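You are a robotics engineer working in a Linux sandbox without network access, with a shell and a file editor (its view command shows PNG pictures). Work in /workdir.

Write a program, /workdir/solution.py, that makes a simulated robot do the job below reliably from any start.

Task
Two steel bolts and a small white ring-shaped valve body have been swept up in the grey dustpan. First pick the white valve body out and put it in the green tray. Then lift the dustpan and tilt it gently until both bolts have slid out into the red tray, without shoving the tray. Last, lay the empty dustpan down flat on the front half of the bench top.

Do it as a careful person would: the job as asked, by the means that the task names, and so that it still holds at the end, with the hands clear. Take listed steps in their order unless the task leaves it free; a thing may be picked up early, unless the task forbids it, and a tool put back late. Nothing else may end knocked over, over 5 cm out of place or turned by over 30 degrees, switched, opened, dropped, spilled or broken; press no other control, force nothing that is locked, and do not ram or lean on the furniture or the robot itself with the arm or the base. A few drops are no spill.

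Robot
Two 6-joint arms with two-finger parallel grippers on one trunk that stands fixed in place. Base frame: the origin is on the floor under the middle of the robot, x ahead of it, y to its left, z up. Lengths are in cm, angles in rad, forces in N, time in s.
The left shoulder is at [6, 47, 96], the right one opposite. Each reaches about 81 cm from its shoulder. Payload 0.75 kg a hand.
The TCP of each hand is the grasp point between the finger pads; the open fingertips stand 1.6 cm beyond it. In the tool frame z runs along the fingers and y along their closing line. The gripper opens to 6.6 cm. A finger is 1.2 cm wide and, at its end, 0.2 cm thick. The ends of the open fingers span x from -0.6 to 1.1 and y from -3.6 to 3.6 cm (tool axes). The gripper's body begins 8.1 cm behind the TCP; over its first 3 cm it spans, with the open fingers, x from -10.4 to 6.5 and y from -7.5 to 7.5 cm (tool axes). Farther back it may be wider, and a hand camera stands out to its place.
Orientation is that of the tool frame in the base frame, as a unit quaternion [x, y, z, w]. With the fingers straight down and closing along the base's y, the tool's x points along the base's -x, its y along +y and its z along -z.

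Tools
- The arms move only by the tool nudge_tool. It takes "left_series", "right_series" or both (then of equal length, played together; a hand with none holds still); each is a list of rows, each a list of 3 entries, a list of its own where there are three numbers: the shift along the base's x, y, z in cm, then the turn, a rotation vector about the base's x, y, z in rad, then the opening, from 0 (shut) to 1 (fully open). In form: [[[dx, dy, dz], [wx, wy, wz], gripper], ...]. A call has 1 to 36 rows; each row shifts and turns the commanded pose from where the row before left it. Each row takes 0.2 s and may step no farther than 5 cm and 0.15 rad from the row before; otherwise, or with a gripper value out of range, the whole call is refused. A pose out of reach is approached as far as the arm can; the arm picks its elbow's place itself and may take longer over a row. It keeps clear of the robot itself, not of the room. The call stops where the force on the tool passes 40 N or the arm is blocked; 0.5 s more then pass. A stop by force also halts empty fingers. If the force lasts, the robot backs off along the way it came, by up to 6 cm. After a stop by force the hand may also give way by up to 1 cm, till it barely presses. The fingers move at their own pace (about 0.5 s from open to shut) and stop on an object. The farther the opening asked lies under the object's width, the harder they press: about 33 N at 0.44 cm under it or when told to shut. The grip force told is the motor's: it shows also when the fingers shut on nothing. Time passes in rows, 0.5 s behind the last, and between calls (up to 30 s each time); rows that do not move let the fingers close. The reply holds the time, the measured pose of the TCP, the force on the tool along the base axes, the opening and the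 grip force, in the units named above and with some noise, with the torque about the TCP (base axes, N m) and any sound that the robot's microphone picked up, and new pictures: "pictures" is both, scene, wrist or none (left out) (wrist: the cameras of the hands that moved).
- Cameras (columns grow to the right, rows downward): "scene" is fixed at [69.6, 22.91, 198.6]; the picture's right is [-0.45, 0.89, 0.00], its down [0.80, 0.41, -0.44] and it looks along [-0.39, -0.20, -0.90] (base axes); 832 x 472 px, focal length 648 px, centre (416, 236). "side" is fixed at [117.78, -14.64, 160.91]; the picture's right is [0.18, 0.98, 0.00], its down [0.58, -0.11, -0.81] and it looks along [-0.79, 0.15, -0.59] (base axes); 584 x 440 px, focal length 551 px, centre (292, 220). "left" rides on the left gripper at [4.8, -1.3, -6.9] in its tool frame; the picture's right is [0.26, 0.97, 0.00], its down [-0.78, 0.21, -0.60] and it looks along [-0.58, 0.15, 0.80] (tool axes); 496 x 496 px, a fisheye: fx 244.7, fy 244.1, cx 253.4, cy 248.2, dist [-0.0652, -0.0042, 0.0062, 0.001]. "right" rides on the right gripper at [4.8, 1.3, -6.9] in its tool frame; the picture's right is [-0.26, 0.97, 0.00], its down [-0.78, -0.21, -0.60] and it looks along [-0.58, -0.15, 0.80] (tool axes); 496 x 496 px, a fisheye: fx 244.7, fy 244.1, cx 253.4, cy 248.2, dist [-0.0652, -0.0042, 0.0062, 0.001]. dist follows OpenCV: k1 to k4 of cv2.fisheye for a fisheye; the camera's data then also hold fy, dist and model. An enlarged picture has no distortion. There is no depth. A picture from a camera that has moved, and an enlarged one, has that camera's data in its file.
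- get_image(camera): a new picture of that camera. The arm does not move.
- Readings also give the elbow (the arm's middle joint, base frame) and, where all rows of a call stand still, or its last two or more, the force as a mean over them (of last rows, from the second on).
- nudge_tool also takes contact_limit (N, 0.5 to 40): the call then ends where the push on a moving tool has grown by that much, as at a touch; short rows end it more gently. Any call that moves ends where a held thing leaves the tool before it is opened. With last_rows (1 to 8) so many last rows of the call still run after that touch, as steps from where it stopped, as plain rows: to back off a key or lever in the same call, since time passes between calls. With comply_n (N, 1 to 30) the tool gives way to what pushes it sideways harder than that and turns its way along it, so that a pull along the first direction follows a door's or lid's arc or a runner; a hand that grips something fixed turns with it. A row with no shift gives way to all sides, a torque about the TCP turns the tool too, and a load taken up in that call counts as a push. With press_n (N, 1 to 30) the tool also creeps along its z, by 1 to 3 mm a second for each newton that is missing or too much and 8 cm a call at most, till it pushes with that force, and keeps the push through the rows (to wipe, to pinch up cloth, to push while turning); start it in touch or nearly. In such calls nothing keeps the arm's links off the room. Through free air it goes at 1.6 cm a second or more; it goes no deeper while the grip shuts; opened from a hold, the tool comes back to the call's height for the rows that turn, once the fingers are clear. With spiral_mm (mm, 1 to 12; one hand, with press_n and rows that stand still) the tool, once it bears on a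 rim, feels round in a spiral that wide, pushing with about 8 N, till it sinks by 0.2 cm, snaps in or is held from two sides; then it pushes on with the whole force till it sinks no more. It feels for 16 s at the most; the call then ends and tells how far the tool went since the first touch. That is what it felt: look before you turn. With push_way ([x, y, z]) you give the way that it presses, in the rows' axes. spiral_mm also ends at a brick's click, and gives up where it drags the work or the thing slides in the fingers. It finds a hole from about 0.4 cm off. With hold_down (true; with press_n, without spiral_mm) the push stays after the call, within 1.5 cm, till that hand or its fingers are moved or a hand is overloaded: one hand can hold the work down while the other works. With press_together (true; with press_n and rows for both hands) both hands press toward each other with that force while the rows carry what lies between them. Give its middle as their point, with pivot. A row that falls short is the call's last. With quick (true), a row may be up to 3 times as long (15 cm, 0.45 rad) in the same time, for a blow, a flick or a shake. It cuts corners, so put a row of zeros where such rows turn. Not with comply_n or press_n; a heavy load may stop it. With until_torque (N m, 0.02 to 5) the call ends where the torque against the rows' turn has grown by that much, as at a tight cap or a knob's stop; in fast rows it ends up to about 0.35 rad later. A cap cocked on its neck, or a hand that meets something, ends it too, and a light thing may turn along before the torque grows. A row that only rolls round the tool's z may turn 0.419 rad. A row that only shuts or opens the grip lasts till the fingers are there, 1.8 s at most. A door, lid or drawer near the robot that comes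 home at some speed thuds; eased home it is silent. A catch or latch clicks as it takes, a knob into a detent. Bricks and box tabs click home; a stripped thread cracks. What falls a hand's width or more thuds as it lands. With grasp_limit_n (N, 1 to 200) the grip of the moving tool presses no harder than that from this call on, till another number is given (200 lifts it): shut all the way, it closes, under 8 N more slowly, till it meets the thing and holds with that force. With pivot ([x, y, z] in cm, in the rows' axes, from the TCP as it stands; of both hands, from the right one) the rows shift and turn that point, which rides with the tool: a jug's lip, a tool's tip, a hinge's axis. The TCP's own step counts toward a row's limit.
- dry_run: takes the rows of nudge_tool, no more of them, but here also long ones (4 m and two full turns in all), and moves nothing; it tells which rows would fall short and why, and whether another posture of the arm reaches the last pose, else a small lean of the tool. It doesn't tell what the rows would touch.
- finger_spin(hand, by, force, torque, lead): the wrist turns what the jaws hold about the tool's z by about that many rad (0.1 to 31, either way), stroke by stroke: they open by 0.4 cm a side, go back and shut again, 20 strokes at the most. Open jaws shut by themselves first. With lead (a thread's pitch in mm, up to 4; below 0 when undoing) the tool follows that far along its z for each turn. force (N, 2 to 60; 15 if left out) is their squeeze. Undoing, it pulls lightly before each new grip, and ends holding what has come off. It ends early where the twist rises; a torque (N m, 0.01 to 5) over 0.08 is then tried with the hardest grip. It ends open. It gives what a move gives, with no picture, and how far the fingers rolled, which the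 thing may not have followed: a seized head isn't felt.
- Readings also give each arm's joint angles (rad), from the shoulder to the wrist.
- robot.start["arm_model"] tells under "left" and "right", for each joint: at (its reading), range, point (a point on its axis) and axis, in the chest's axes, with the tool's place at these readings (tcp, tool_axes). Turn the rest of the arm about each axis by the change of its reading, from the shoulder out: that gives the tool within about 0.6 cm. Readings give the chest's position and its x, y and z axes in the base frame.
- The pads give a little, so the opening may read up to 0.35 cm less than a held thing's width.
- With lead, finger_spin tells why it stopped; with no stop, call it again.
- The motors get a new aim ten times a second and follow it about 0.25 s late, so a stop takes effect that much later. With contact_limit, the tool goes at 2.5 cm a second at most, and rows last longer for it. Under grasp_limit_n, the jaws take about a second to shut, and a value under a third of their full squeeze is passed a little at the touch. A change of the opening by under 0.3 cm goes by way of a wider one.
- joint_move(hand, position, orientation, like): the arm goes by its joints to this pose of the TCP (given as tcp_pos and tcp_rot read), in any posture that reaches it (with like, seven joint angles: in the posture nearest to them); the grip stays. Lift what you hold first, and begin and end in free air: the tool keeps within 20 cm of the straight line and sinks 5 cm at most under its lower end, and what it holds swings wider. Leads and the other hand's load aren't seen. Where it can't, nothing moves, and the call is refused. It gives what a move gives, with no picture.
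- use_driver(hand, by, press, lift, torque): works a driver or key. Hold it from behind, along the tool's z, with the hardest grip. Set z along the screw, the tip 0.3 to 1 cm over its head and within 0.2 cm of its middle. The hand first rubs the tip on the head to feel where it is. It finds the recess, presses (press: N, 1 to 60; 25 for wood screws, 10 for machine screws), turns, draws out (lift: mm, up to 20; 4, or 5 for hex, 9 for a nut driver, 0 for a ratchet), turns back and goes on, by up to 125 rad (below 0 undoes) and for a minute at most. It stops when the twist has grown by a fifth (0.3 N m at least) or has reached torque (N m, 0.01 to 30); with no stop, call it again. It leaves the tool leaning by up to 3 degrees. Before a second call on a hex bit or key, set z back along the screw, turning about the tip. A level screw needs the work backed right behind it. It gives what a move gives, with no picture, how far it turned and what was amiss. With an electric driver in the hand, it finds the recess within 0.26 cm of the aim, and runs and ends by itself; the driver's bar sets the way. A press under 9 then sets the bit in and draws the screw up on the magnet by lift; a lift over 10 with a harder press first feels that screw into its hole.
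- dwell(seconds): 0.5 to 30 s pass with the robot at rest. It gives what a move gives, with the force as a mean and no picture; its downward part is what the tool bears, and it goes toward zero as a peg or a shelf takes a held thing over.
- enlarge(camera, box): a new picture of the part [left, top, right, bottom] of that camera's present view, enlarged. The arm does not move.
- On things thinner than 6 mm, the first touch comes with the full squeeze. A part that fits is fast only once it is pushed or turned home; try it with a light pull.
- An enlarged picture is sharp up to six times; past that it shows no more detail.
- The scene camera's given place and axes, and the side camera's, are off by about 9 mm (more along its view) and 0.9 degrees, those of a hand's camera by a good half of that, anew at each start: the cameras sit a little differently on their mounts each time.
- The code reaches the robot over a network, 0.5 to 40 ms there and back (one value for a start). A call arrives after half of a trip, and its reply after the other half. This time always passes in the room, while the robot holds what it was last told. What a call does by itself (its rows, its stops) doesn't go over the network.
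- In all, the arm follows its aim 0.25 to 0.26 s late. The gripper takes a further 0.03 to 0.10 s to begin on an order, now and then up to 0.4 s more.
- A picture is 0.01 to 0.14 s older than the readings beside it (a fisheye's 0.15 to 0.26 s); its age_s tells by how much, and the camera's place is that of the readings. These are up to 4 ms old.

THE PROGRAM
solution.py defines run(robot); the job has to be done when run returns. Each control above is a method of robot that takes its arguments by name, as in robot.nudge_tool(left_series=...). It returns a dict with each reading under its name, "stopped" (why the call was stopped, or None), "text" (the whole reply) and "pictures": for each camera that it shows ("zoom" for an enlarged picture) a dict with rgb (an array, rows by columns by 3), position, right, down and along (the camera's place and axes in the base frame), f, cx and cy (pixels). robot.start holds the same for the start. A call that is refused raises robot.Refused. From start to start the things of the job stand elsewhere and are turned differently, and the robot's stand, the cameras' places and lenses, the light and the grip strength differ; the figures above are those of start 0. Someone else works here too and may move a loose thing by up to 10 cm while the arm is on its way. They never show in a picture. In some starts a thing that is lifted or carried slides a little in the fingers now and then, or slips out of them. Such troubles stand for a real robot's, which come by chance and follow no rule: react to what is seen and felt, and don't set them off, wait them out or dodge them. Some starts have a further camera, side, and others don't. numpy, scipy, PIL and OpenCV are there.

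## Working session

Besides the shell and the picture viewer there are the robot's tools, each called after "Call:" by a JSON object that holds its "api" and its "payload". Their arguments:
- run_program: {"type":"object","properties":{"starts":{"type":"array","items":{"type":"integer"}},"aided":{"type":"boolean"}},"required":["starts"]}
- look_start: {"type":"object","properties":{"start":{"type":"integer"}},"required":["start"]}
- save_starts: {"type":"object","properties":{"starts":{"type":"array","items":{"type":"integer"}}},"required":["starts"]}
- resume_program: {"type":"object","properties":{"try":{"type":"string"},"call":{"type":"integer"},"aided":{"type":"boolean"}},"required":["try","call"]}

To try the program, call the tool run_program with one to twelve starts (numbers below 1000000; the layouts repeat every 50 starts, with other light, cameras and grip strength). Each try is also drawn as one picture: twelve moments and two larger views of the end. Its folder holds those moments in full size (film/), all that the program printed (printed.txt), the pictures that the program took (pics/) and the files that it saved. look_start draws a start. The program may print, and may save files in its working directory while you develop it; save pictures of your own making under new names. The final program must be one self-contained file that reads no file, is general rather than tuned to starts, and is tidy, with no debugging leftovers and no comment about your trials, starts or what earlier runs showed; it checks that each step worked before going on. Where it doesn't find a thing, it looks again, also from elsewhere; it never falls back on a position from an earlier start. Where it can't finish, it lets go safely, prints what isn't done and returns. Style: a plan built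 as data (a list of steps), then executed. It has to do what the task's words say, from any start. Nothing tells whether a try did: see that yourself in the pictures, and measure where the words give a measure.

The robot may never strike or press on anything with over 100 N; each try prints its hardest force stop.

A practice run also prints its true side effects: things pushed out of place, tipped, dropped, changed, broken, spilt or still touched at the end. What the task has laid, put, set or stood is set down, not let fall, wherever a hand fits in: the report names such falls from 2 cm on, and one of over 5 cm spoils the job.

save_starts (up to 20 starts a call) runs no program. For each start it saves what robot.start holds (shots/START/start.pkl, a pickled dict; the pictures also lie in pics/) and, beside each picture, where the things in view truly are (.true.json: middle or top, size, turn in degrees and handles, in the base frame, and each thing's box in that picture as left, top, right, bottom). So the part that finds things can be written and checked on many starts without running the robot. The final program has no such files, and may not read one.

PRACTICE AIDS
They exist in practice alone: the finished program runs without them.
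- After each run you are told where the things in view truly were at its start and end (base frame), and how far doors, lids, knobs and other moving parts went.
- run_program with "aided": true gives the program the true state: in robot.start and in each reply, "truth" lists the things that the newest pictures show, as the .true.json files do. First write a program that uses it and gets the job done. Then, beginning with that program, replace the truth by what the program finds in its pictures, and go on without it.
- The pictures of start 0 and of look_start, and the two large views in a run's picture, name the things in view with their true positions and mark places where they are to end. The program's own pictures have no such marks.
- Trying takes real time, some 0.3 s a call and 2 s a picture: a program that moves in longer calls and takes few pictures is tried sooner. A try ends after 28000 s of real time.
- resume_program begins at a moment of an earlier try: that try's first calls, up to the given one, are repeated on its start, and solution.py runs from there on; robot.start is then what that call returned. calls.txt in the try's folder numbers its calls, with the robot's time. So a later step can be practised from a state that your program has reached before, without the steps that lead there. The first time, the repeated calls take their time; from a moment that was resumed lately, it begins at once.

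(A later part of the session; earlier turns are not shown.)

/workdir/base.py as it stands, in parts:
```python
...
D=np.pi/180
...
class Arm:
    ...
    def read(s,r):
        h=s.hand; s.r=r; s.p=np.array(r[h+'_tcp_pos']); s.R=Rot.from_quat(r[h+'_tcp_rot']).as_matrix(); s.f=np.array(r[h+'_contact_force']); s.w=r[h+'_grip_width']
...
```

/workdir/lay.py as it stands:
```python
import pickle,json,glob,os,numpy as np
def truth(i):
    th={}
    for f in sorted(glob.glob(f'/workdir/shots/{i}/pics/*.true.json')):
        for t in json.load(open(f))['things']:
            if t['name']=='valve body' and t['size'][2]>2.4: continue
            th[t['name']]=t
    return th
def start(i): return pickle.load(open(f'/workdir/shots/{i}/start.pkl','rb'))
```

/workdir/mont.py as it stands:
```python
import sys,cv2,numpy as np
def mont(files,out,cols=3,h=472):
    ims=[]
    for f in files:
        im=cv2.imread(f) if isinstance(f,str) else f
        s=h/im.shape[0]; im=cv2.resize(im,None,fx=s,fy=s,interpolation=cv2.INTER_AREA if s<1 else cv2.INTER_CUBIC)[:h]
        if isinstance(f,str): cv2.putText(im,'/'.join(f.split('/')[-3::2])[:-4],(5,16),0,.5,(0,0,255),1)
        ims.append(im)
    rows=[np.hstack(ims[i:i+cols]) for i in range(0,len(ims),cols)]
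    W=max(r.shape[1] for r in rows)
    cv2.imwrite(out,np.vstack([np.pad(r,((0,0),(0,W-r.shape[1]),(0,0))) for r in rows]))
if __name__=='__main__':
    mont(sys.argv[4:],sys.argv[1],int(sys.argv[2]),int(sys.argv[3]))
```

View /workdir/pics/a.png

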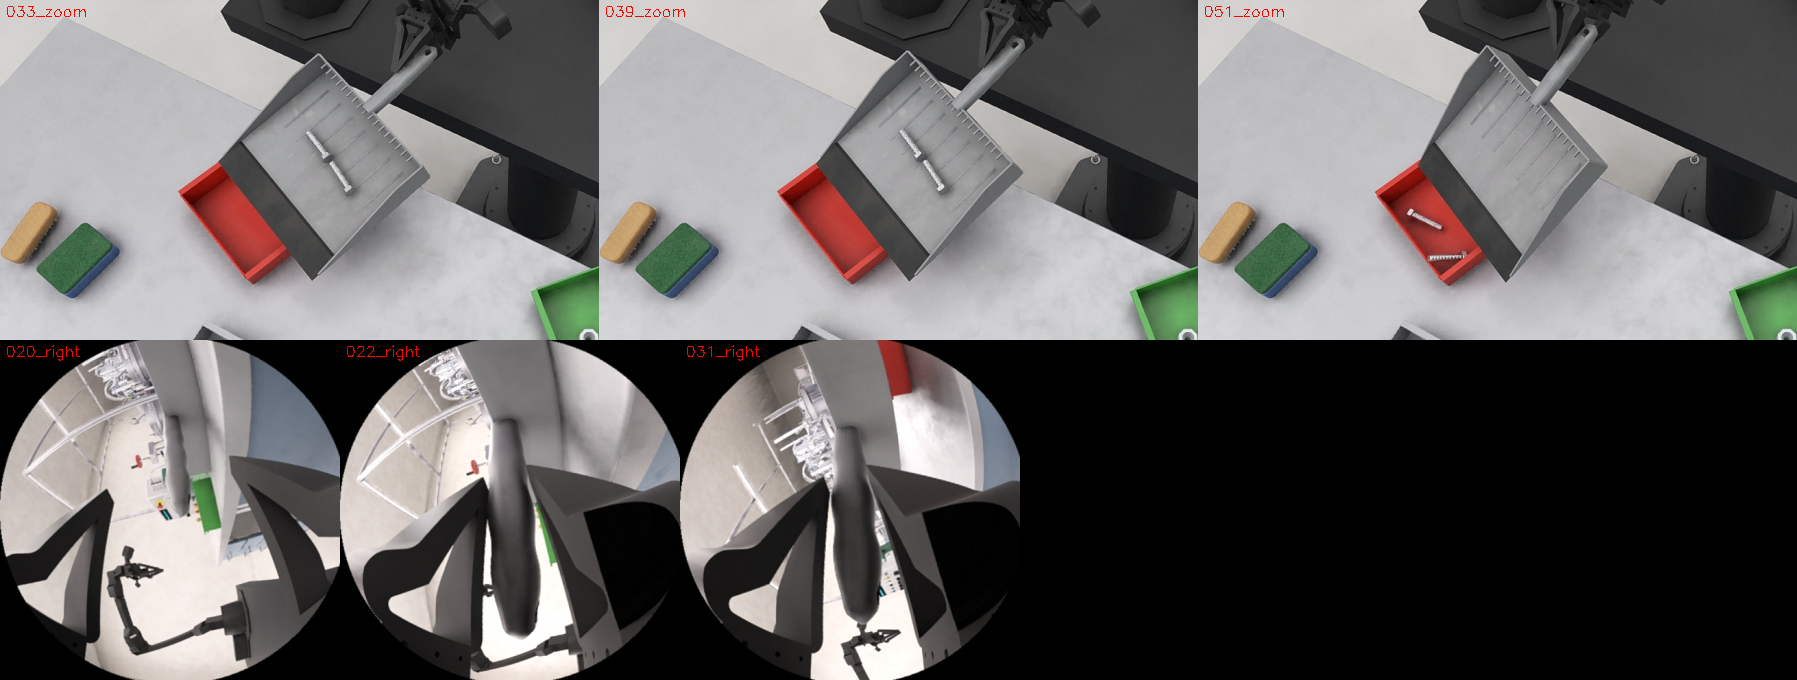

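```bash
mkdir -p /workdir/src; cd /workdir/src; cat > a_geom.py <<'E'
"""Take the valve body out of the dustpan, pour the bolts into the red tray, lay the pan down.

Things are found by fitting their known outlines to the edges in a picture. The scene
camera gives their places and follows the carried pan; the hand cameras guide the grasps.
Lengths are in cm, angles in rad, poses are 4x4 matrices in the base frame.
"""
import itertools

import cv2
import numpy as np
from scipy import ndimage
from scipy.spatial import ConvexHull
from scipy.spatial.transform import Rotation

DEG = np.pi / 180
X, Y, Z = np.eye(3)


# ---------------------------------------------------------------- geometry

def turn(vector):
    return Rotation.from_rotvec(vector).as_matrix()


def turn_vector(matrix):
    return Rotation.from_matrix(matrix).as_rotvec()


def pose(position=(0, 0, 0), rotation=np.eye(3)):
    result = np.eye(4)
    result[:3, :3], result[:3, 3] = rotation, position
    return result


def place(frame, points):
    """Points given in a frame, in the frame's parent."""
    return np.asarray(points, float) @ frame[:3, :3].T + frame[:3, 3]


def within(frame, points):
    """Points given in a frame's parent, in the frame."""
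    return (np.asarray(points, float) - frame[:3, 3]) @ frame[:3, :3]


def shifted(frame, shift):
    return pose(frame[:3, 3] + shift, frame[:3, :3])


def anchored(rotation, point, at):
    """The pose with this rotation that puts its own `point` at `at`."""
    return pose(np.asarray(at) - rotation @ point, rotation)


def between(first, last, share, pivot=np.zeros(3)):
    """The pose part of the way from first to last, with the pivot on a straight line."""
    rotation = turn(share * turn_vector(last[:3, :3] @ first[:3, :3].T)) @ first[:3, :3]
    return anchored(rotation, pivot, (1 - share) * place(first, pivot) + share * place(last, pivot))


def apart(first, last):
    """Distance and angle between two poses."""
    return (np.linalg.norm(last[:3, 3] - first[:3, 3]),
            np.linalg.norm(turn_vector(last[:3, :3] @ first[:3, :3].T)))


def heading(frame):
    return np.arctan2(frame[1, 0], frame[0, 0])


def tilt(frame):
    return np.arccos(np.clip(frame[2, 2], -1, 1))


def unit(vectors):
    return vectors / (np.linalg.norm(vectors, axis=-1, keepdims=True) + 1e-12)


def box(xs, ys, zs):
    return np.array(list(itertools.product(xs, ys, zs)), float)


def ring(radius, height, count):
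    angles = np.arange(count) * 2 * np.pi / count
    return np.c_[radius * np.cos(angles), radius * np.sin(angles), np.full(count, height)]


E
cat > b_shapes.py <<'E'
# ---------------------------------------------------------------- shapes of the things

class Shape:
    """Points along the edges that a thing shows in a picture.

    parts are convex solids, given by their corners: their outlines show, and they hide
    what lies behind them. shade is 1 if they are darker than their background, -1 if
    lighter and 0 if either. marks are lines on the surface: (start, end, way to the
    lighter side).
    """

    def __init__(self, parts=(), marks=(), shade=0, spacing=0.8):
        self.solids = []
        lines = [(a, b, light, Z, -Z) for a, b, light in marks]
        for corners in parts:
            hull = ConvexHull(corners)
            self.solids.append(np.unique(hull.equations.round(6), axis=0))
            normals = hull.equations[:, :3]
            for i, neighbours in enumerate(hull.neighbors):
                for k, j in enumerate(neighbours):
                    if i < j and normals[i] @ normals[j] < 0.99999:
                        a, b = corners[np.delete(hull.simplices[i], k)]
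                        lines.append((a, b, shade * (normals[i] + normals[j]), normals[i], normals[j]))
        rows = []
        for a, b, *sides in np.array(lines, float):
            count = max(1, round(np.linalg.norm(b - a) / spacing))
            rows += [(a + (b - a) * (k + 0.5) / count, unit(b - a), *sides) for k in range(count)]
        self.samples = np.array(rows)

    def seen_from(self, eye):
        """Place, direction and lighter side of the edge points that show from there."""
        points, _, _, one, other = self.samples.transpose(1, 0, 2)
        outline = ((eye - points) * one).sum(1) * ((eye - points) * other).sum(1) < 0
        samples = self.samples[outline]
        rays = unit(eye - samples[:, 0])
        shown = np.ones(len(samples), bool)
        for faces in self.solids:
            slope = rays @ faces[:, :3].T + 1e-9
            cross = -(samples[:, 0] @ faces[:, :3].T + faces[:, 3] + 0.02) / slope
            enter = np.where(slope < 0, cross, 0).max(1).clip(0)
            shown &= np.where(slope > 0, cross, np.inf).min(1) <= enter
        return samples[shown].transpose(1, 0, 2)[:3]


BENCH_Z = 88.0

# The pan's frame lies under the middle of its back wall, x toward the lip.
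PAN_LENGTH, PAN_HALF, PAN_WALL, PAN_FLOOR, LIP_START = 22.0, 12.25, 4.5, 0.35, 17.5
HANDLE_END = -12.3
HANDLE_GRIP = np.array([-6.2, 0, 4.9])
HANDLE_SECTIONS = [  # x, height of the axis, half width, half thickness
    (0.0, 3.9, 0.95, 0.8), (-3.0, 4.4, 1.1, 0.9), (-6.5, 4.9, 1.2, 1.0),
    (-10.0, 5.3, 1.15, 1.0), (-11.6, 5.5, 0.95, 0.8), (HANDLE_END, 5.55, 0.35, 0.45)]
LIP = np.array([PAN_LENGTH, 0, 0])
PAN_BOX = box((0, PAN_LENGTH), (-PAN_HALF, PAN_HALF), (0, PAN_WALL))

VALVE_RADIUS, VALVE_BORE, VALVE_HEIGHT = 1.3, 0.8, 2.3
TRAY_SIZES = {"red": (18.6, 13.3, 4.5), "green": (17.3, 12.6, 4.0)}


def pan_shape():
    inner = PAN_HALF - 0.25
    handle = np.array([(x, width * c, height + thickness * s)
                       for x, height, width, thickness in HANDLE_SECTIONS for c, s, _ in ring(1, 0, 12)])
    profile = [(0, 0), (0, PAN_WALL), (7.5, PAN_WALL), (21.0, 0.6), (21.0, 0)]
    sides = [np.array([(x, side * y, z) for x, z in profile for y in (inner, PAN_HALF)]) for side in (-1, 1)]
    back = box((0, 0.25), (-PAN_HALF, PAN_HALF), (0, PAN_WALL))
    marks = [((LIP_START, -inner, PAN_FLOOR), (LIP_START, inner, PAN_FLOOR), -X),
             ((PAN_LENGTH, -inner, 0.05), (PAN_LENGTH, inner, 0.05), X)]
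    marks += [((LIP_START, side * inner, PAN_FLOOR), (PAN_LENGTH, side * inner, 0.05), side * Y) for side in (-1, 1)]
    return Shape([handle, back, *sides], 2 * marks)


def valve_shape():
    ends = (-VALVE_HEIGHT / 2, VALVE_HEIGHT / 2)
    marks = []
    for height in ends:
        bore = ring(VALVE_BORE, height, 20)
        marks += [(a, b, (a + b) * (1, 1, 0)) for a, b in zip(bore, np.roll(bore, 1, 0))]
    return Shape([np.vstack([ring(VALVE_RADIUS, height, 24) for height in ends])], marks, spacing=0.35)


def tray_box(colour):
    length, width, height = TRAY_SIZES[colour]
    return box((-length / 2, length / 2), (-width / 2, width / 2), (0, height))


PAN = pan_shape()
VALVE = valve_shape()
TRAYS = {colour: Shape([tray_box(colour)], shade=-1) for colour in TRAY_SIZES}


E
cat > c_view.py <<'E'
# ---------------------------------------------------------------- pictures

class View:
    """A picture with its camera; `shift` corrects the camera's given place."""

    def __init__(self, picture, shift=(0, 0, 0)):
        self.rgb = np.asarray(picture["rgb"], np.float32)
        axes = np.array([picture["right"], picture["down"], picture["along"]]).T
        self.frame = pose(np.asarray(picture["position"]) + shift, axes)
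        self.eye = self.frame[:3, 3]
        self.focal = np.array([picture["f"], picture.get("fy", picture["f"])])
        self.centre = np.array([picture["cx"], picture["cy"]])
        self.fisheye = picture["dist"] if picture.get("model") == "fisheye" else None
        self.size = np.array(self.rgb.shape[1::-1])

    def pixels(self, points):
        local = within(self.frame, points)
        if self.fisheye is None:
            return local[..., :2] / local[..., 2:] * self.focal + self.centre
        angle = np.arctan2(np.linalg.norm(local[..., :2], axis=-1), local[..., 2])
        radius = angle * np.polyval([*self.fisheye[::-1], 1], angle ** 2)
        return unit(local[..., :2]) * radius[..., None] * self.focal + self.centre

    def point(self, pixels, height):
        """Where the rays of these pixels reach that height (not for a fisheye)."""
        flat = (np.asarray(pixels) - self.centre) / self.focal
        rays = flat @ self.frame[:3, :2].T + self.frame[:3, 2]
        return self.eye + rays * (height - self.eye[2]) / rays[..., 2:]

    def sample(self, image, points):
        """The image's values at a grid of points in the room."""
        grid = self.pixels(points).astype(np.float32)
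        return cv2.remap(image, grid, None, cv2.INTER_LINEAR, borderMode=cv2.BORDER_REPLICATE)

    def covered(self, points):
        """Mask of the pixels covered by the convex solid with these corners."""
        mask = np.zeros(self.rgb.shape[:2], np.uint8)
        return cv2.fillConvexPoly(mask, cv2.convexHull(self.pixels(points).round().astype(np.int32)), 1)

    def lightness(self):
        return np.log(self.rgb.max(2) + 20)

    def tint(self, colour):
        """How far red or green stands out over the other two channels."""
        own = {"red": 0, "green": 1}[colour]
        lead = self.rgb[..., own] - np.delete(self.rgb, own, 2).max(2)
        return (lead / (self.rgb.max(2) + 30)).clip(0)


def grid(xs, ys, height):
    """Points of a level grid: x along the rows' index, y along the columns'."""
    return np.stack(np.broadcast_arrays(xs[:, None], ys[None, :], height), -1)


class Edges:
    """The edges of an image of a view, to which shapes are fitted."""

    WAYS = 16

    def __init__(self, view, image, weakest=0.012):
        self.view = view
        smooth = cv2.GaussianBlur(image, (0, 0), 1.0)
        self.slopes = [cv2.Sobel(smooth, cv2.CV_32F, *axis) / 8 for axis in ((1, 0), (0, 1))]
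        self.weakest = max(weakest, 3.0 * float(np.percentile(np.hypot(*self.slopes), 40)))
        scaled = [(slope * 4000).astype(np.int16) for slope in self.slopes]
        edge = cv2.Canny(*scaled, 2800 * self.weakest, 5600 * self.weakest, L2gradient=True) > 0
        way = np.arctan2(self.slopes[1], self.slopes[0])
        signed = np.array([
            cv2.distanceTransform(np.uint8(~edge | (np.cos(way - angle) < 0.92)), cv2.DIST_L2, 3)
            for angle in np.arange(self.WAYS) * 2 * np.pi / self.WAYS])
        half = self.WAYS // 2
        self.distance = np.concatenate([signed, np.minimum(signed[:half], signed[half:])])

    def project(self, samples, rotations, positions):
        """Pixels and normals (toward the lighter side) of edge points, for many poses."""
        points, along, light = (part @ rotations.transpose(0, 2, 1) for part in samples)
        points = points + positions[:, None]
        pixels = self.view.pixels(points)
        tangent = unit(self.view.pixels(points + 0.01 * along) - pixels)
        side = np.where((np.cross(points - self.view.eye, along) * light).sum(-1) < 0, -1, 1)
        return pixels, np.stack([-tangent[..., 1], tangent[..., 0]], -1) * side[..., None]

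    def gaps(self, samples, rotations, positions):
        """Pixels from each edge point to the nearest picture edge that runs the same way."""
        pixels, normals = self.project(samples, rotations, positions)
        way = np.rint(np.arctan2(normals[..., 1], normals[..., 0]) * self.WAYS / (2 * np.pi)).astype(int)
        layer = np.where(samples[2].any(1), way % self.WAYS, self.WAYS + way % (self.WAYS // 2))
        whole = np.rint(pixels).astype(int)
        inside = whole.clip(0, self.view.size - 1)
        return np.where((whole == inside).all(-1), self.distance[layer, inside[..., 1], inside[..., 0]], np.inf)

    def fit(self, shape, guess, spread, pivot=np.zeros(3), tries=1500):
        """Pose of the shape near the guess, and the share of its edges found there.

        spread is how far the guess may be off: three shifts and three turns about the
        shape's point `pivot`, along the base's axes.
        """
        spread, hinge = np.asarray(spread, float), place(guess, pivot)

        def poses(steps):
            rotations = turn(steps[:, 3:] * spread[3:]) @ guess[:3, :3]
            return rotations, hinge + steps[:, :3] * spread[:3] - rotations @ pivot

        def single(step):
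            rotations, positions = poses(step[None])
            return pose(positions[0], rotations[0])

        results = []
        for step in self.search(shape.seen_from(within(guess, self.view.eye)), poses, spread > 0, tries):
            for reach in (5, 3, 2, 2):
                samples = shape.seen_from(within(single(step), self.view.eye))
                step = self.polish(samples, poses, step, reach)
            gaps = self.gaps(samples, *poses(step[None]))[0]
            share = (gaps < 1.5).sum() / max(np.isfinite(gaps).sum(), 0.7 * len(gaps))
            results.append((share - 0.002 * step @ step, share, single(step)))
        _, share, best = max(results, key=lambda result: result[0])
        return best, share

    def search(self, samples, poses, free, tries):
        """A few different promising steps from the guess, by random search that narrows down."""
        random = np.random.default_rng(0)
        samples = samples[:, ::max(1, samples.shape[1] // 70)]
        probes, _ = self.project(samples, *poses(np.vstack([np.zeros(6), np.eye(6)])))
        swing = np.linalg.norm(probes[1:] - probes[0], axis=-1).mean(1) + 1e-6
        steps = np.vstack([np.zeros(6), random.normal(size=(tries, 6)) * free])
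        for reach, keep in zip(np.geomspace(np.clip(swing.max() / 3, 4, 16), 3, 6), (40, 30, 20, 12, 8, 3)):
            rotations, positions = poses(steps)
            cost = np.minimum(self.gaps(samples, rotations, positions) / reach, 1).mean(1)
            order = np.argsort(cost + 0.003 * (steps ** 2).sum(1))[:300]
            spots, _ = self.project(samples[:, ::6], rotations[order], positions[order])
            kept = []
            while len(order) and len(kept) < keep:
                kept.append(steps[order[0]])
                other = np.linalg.norm(spots - spots[0], axis=-1).mean(1) > 0.7 * reach
                order, spots = order[other], spots[other]
            jitter = random.normal(size=(tries // 3, 6)) * np.minimum(0.45 * reach / swing, 0.5) * free
            steps = np.vstack([kept, np.resize(kept, jitter.shape) + jitter])
        return kept

    def polish(self, samples, poses, step, reach):
        """One least-squares step that draws the edge points onto the picture's edges nearby."""
        pixels, normals = self.project(samples, *poses(step + np.vstack([np.zeros(6), 0.01 * np.eye(6)])))
        normal = normals[0]
        offsets = np.arange(-reach, reach + 0.1, 0.25)
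        line = pixels[0][:, None] + offsets[:, None] * normal[:, None]
        across = sum(ndimage.map_coordinates(slope, [line[..., 1], line[..., 0]], order=1) * normal[:, [axis]]
                     for axis, slope in enumerate(self.slopes))
        across = ndimage.gaussian_filter1d(np.where(samples[2].any(1)[:, None], across, abs(across)), 2)
        peak = (across * np.exp(-0.5 * (offsets / reach) ** 2)
                * (across >= ndimage.maximum_filter1d(across, 3, mode="constant", cval=np.inf)))
        found = peak.max(1) > 0.6 * self.weakest
        miss = offsets[peak.argmax(1)][found]
        rate = ((pixels[1:] - pixels[0]) * normal).sum(-1).T[found] / 0.01
        change = np.zeros(6)
        for _ in range(5):
            weight = 0.5 / (1 + ((miss - rate @ change) / (0.4 * reach)) ** 2)
            change = np.linalg.solve(rate.T * weight @ rate + np.eye(6), rate.T * weight @ miss - step)
        return step + change


E
cd ..; cat > dev.py <<'E'
import glob,pickle,time,json,sys,os
for f in sorted(glob.glob('/workdir/src/[a-d]_*.py')): exec(compile(open(f).read(),f,'exec'))
from lay import truth,start
from mont import mont
np.set_printoptions(precision=2,suppress=True,linewidth=200)
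def load(f):
    p=json.load(open(f[:-4]+'.json')); p['rgb']=cv2.imread(f)[:,:,::-1]; return p
def true_pan(i):
    t=truth(i)['dustpan']; return pose(np.array(t['centre'])+[-4.85,0,-3.2])
def draw(view,items,k=2,crop=True,m=25):
    im=cv2.resize(view.rgb[:,:,::-1].astype(np.uint8),None,fx=k,fy=k,interpolation=cv2.INTER_CUBIC); allp=[]
    for (shape,T),c in zip(items,[(0,0,255),(255,0,0),(0,255,255),(255,0,255),(0,255,0)]*3):
        s=shape.seen_from(within(T,view.eye)); px=(view.pixels(place(T,s[0]))+.5)*k-.5; allp.append(px)
        for u in px: cv2.circle(im,(int(round(u[0])),int(round(u[1]))),1,c,-1)
    if crop and allp:
        a=np.vstack(allp); lo=(a.min(0)-m).clip(0).astype(int); hi=(a.max(0)+m).astype(int); im=im[lo[1]:hi[1],lo[0]:hi[0]]
    return im
def ps(T): return '%s %s'%(T[:3,3],Rotation.from_matrix(T[:3,:3]).as_euler('ZYX',degrees=True).round(1))
E
cat > t1.py <<'E'
from dev import *
ims=[]
for f,i in [('runs/003_start0/pics/001_zoom.png',0),('runs/003_start0/pics/002_zoom.png',0),('runs/009_start6/pics/002_zoom.png',6),('runs/008_start0/pics/003_left.png',0)]:
    v=View(load(f)); t=time.time(); E=Edges(v,v.lightness()); t1=time.time()
    T,sh=E.fit(PAN,true_pan(i),[1.5,1.5,1.5,.04,.04,.04],LIP/2); print(ps(T),sh,t1-t,time.time()-t1,E.weakest)
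    ims.append(draw(v,[(PAN,T)]))
mont(ims,'pics/a.png',2,720)
E
python3 t1.py
```

```text
[37.66 -1.34 86.69] [-0.1  1.6  1.2] 0.8067226890756303 0.2588541507720947 0.12008118629455566 0.014309861697256565
[38.51 -2.42 87.28] [ 0.5  0.8 -0.6] 0.7520661157024794 0.10373592376708984 0.11484742164611816 0.012
[41.95 -5.76 85.76] [-0.3 -0.3 -1.4] 0.8031496062992126 0.17095470428466797 0.12163734436035156 0.013527663890272379
[38.54  0.12 87.56] [-0.1  2.1  0.7] 0.584958217270195 0.09863924980163574 0.16648292541503906 0.023524079471826553
```

View /workdir/pics/a.png

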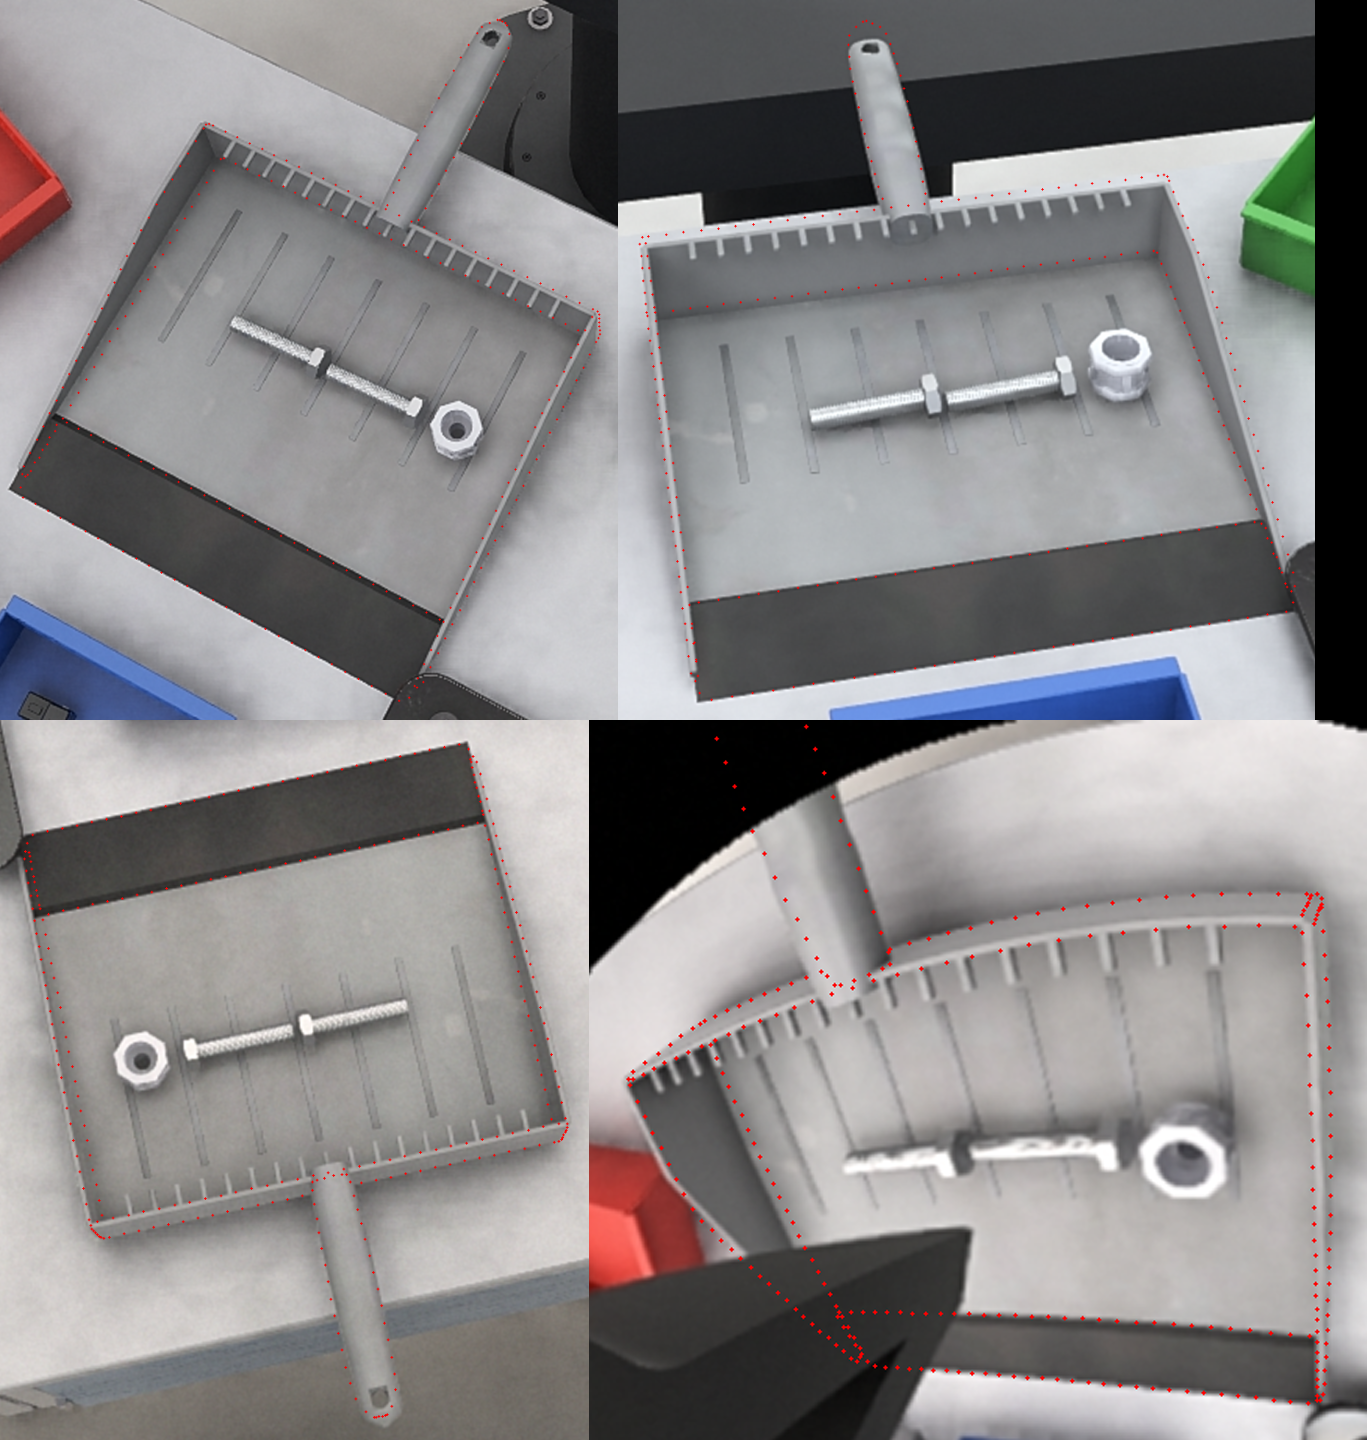

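```bash
cd /workdir; cat > ba.py <<'E'
from dev import *
names=['wall','thick','flat','wend','wendz','floor','ls','lsz','L','Lz','lh','hend','hroot']+[f'{k}{i}' for i in range(6) for k in 'zwt']
th=np.array([4.4,.25,7.5,21,.6,.35,17.5,.35,22,.05,12.0,-12.3,.6, 3.9,1.0,.9, 4.4,1.1,.9, 4.9,1.2,1., 5.2,1.15,1., 5.3,1.,.8, 5.3,.35,.45])
def build(th,spacing=.6):
    wall,thick,flat,wend,wendz,floor,ls,lsz,L,Lz,lh,hend,hroot=th[:13]; inner=12.25-thick
    xs=[hroot,-3,-6.5,-9.5,hend+.9,hend]
    handle=np.array([(x,w*c,h+t*s) for x,(h,w,t) in zip(xs,th[13:].reshape(6,3)) for c,s,_ in ring(1,0,12)])
    sides=[np.array([(x,sd*y,z) for y,z0 in((inner,floor),(12.25,0)) for x,z in [(0,z0),(0,wall),(flat,wall),(wend,wendz),(wend,z0)]]) for sd in(-1,1)]
    back=np.vstack([box([0],(-12.25,12.25),(0,wall)),box([thick],(-12.25,12.25),(floor,wall))])
    marks=[((ls,-inner,lsz),(ls,inner,lsz),-X),((L,-lh,Lz),(L,lh,Lz),X)]+[((ls,sd*lh,lsz),(L,sd*lh,Lz),sd*Y) for sd in(-1,1)]
    return Shape([handle,back,*sides],marks,spacing=spacing)
F=[('003_start0',['001_zoom','002_zoom','003_zoom','000_right']),('004_start0',['020_right','021_right']),('006_start0',['003_right','005_right','012_right','014_right']),('007_start0',['002_right','013_right','026_right']),('008_start0',['002_zoom','003_left','018_right','019_right']),('009_start6',['002_zoom','003_left','018_right','020_right']),('010_start0',['020_right'])]
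S=build(th); D=[]
for r,fs in F:
    for f in fs:
        try: v=View(load(f'runs/{r}/pics/{f}.png'))
        except Exception as e: print(r,f,'missing'); continue
        E=Edges(v,v.lightness()); g=true_pan(int(r.split('start')[1])); near=np.linalg.norm(v.eye-g[:3,3])<60
        T,sh=E.fit(S,g,[1,1,1,.05,.05,.05] if near else [1.5,1.5,1.5,.02,.02,.02],within(g,v.eye) if near else LIP/2,tries=4000); D.append([r+f,v,E,T])
def meas(E,S,T,reach):
    s=S.seen_from(within(T,E.view.eye)); px,n=E.project(s,T[None,:3,:3],T[None,:3,3]); px,n=px[0],n[0]
    o=np.arange(-reach,reach+.1,.25); line=px[:,None]+o[:,None]*n[:,None]
    a=sum(ndimage.map_coordinates(sl,[line[...,1],line[...,0]],order=1)*n[:,[k]] for k,sl in enumerate(E.slopes))
    a=ndimage.gaussian_filter1d(np.where(s[2].any(1)[:,None],a,abs(a)),2)
    pk=a*np.exp(-.5*(o/reach)**2)*(a>=ndimage.maximum_filter1d(a,3,mode='constant',cval=np.inf)); ok=pk.max(1)>.6*E.weakest
    return s[0][ok],s[1][ok],px[ok],n[ok],o[pk.argmax(1)][ok]
th0=th.copy(); sig=np.full(len(th),.3); sig[2]=2; sig[3]=1
for it,reach in enumerate([6,6,5,4,4,3,3,3,2,2,2]):
    S=build(th); Ss=[build(th+.03*e) for e in np.eye(len(th))]
    Hh=np.diag(1/sig**2); b=-(th-th0)/sig**2; st=[];rr=[]
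    for d in D:
        nm,v,E,T=d; P,A,px,n,m=meas(E,S,T,reach); e=within(T,v.eye)
        Jt=[]
        for S2 in Ss:
            P2,A2,_=S2.seen_from(e); dd=P[:,None]-P2[None]; al=(dd*A2).sum(-1); pe=dd-al[...,None]*A2
            c=np.linalg.norm(pe,axis=-1)+np.maximum(abs(al)-.4,0)+2*(1-abs(A@A2.T)); j=c.argmin(1); Q=P-pe[np.arange(len(P)),j]
            Jt.append(np.where(np.linalg.norm(Q-P,axis=1)<.05,((v.pixels(place(T,Q))-px)*n).sum(1)/.03,0))
        Jt=np.array(Jt).T
        mk=lambda x,T=T: T@pose(x[:3],turn(x[3:]*.05))
        Jp=np.array([((v.pixels(place(mk(.01*x),P))-px)*n).sum(1)/.01 for x in np.eye(6)]).T
        w=1/(1+(m/(.4*reach))**2); App=Jp.T*w@Jp+np.eye(6); Apt=Jp.T*w@Jt; bp=Jp.T*w@m
        Hh+=Jt.T*w@Jt-Apt.T@np.linalg.solve(App,Apt); b+=Jt.T*w@m-Apt.T@np.linalg.solve(App,bp); st.append((App,Apt,bp,mk)); rr.append(np.median(abs(m)))
    dth=np.linalg.solve(Hh,b); th=th+dth
    for d,(App,Apt,bp,mk) in zip(D,st): d[3]=mk(np.linalg.solve(App,bp-Apt@dth))
print(np.array(rr)); print({k:round(float(x),2) for k,x in zip(names,th)})
S=build(th)
for d in D: print(d[0],ps(d[3]))
mont([draw(d[1],[(S,d[3])]) for d in D if 'right' in d[0]][1:],'pics/a.png',6,480)
E
time python3 ba.py
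```

```text
[0.5  0.25 0.25 0.25 0.25 0.25 0.25 0.25 0.25 0.25 0.5  0.5  0.5  0.5  0.25 0.5  0.25 0.5  0.25 0.75 0.5  0.5 ]
{'wall': 4.65, 'thick': 0.02, 'flat': 4.92, 'wend': 21.38, 'wendz': 0.61, 'floor': 0.68, 'ls': 17.43, 'lsz': 0.3, 'L': 22.14, 'Lz': -0.21, 'lh': 12.32, 'hend': -12.35, 'hroot': 0.43, 'z0': 4.25, 'w0': 1.08, 't0': 1.04, 'z1': 4.8, 'w1': 1.18, 't1': 0.91, 'z2': 4.48, 'w2': 1.23, 't2': 0.49, 'z3': 5.36, 'w3': 1.02, 't3': 1.14, 'z4': 5.4, 'w4': 1.06, 't4': 0.69, 'z5': 5.25, 'w5': 0.24, 't5': 0.26}
003_start0001_zoom [37.28 -2.23 84.34] [ 0.2  2.  -2.3]
003_start0002_zoom [37.15 -2.05 85.16] [ 0.1 -1.1 -0. ]
003_start0003_zoom [39.53 -2.95 88.68] [ 1.4 -2.1 -3.6]
003_start0000_right [39.43 -2.99 88.41] [ 1.2 -0.4 -3.6]
004_start0020_right [39.35 -1.96 88.89] [ 1.4 -2.  -4. ]
004_start0021_right [40.32 -1.67 88.58] [ 2.4 -1.7 -3.8]
006_start0003_right [39.88 -0.48 89.12] [ 0.6 -3.1 -2.3]
006_start0005_right [39.72 -0.53 88.62] [ 0.6 -2.8 -2.8]
006_start0012_right [39.81 -0.41 89.12] [ 1.1 -3.  -2.3]
006_start0014_right [39.72 -0.67 88.75] [ 0.6 -2.8 -2.8]
007_start0002_right [38.68  0.83 89.88] [ 4.  -5.8 -1.7]
007_start0013_right [38.4   0.94 89.96] [ 0.5 -5.9 -0.6]
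007_start0026_right [36.68  0.51 89.16] [ 3.8 -2.3 -1.7]
008_start0002_zoom [37.28 -2.22 84.33] [ 0.2  1.9 -2.1]
008_start0003_left [38.64  0.1  87.54] [-0.8  2.   0. ]
008_start0018_right [39.08 -1.49 90.48] [ 3.8 -3.4 -1.4]
008_start0019_right [39.08 -0.9  89.81] [-1.5 -5.2 -1.8]
009_start6002_zoom [42.02 -5.67 85.83] [0.1 0.8 0.4]
009_start6003_left [40.52 -6.19 86.78] [ 0.  -0.1 -0.4]
009_start6018_right [40.06 -3.9  89.1 ] [ 1.3 -6.1 -1.4]
009_start6020_right [38.19 -3.13 85.38] [3.3 4.3 3.2]
010_start0020_right [39.04 -0.43 89.63] [ 0.7 -4.5 -0.9]
real	1m28.583s
user	1m27.481s
sys	0m1.276s
```

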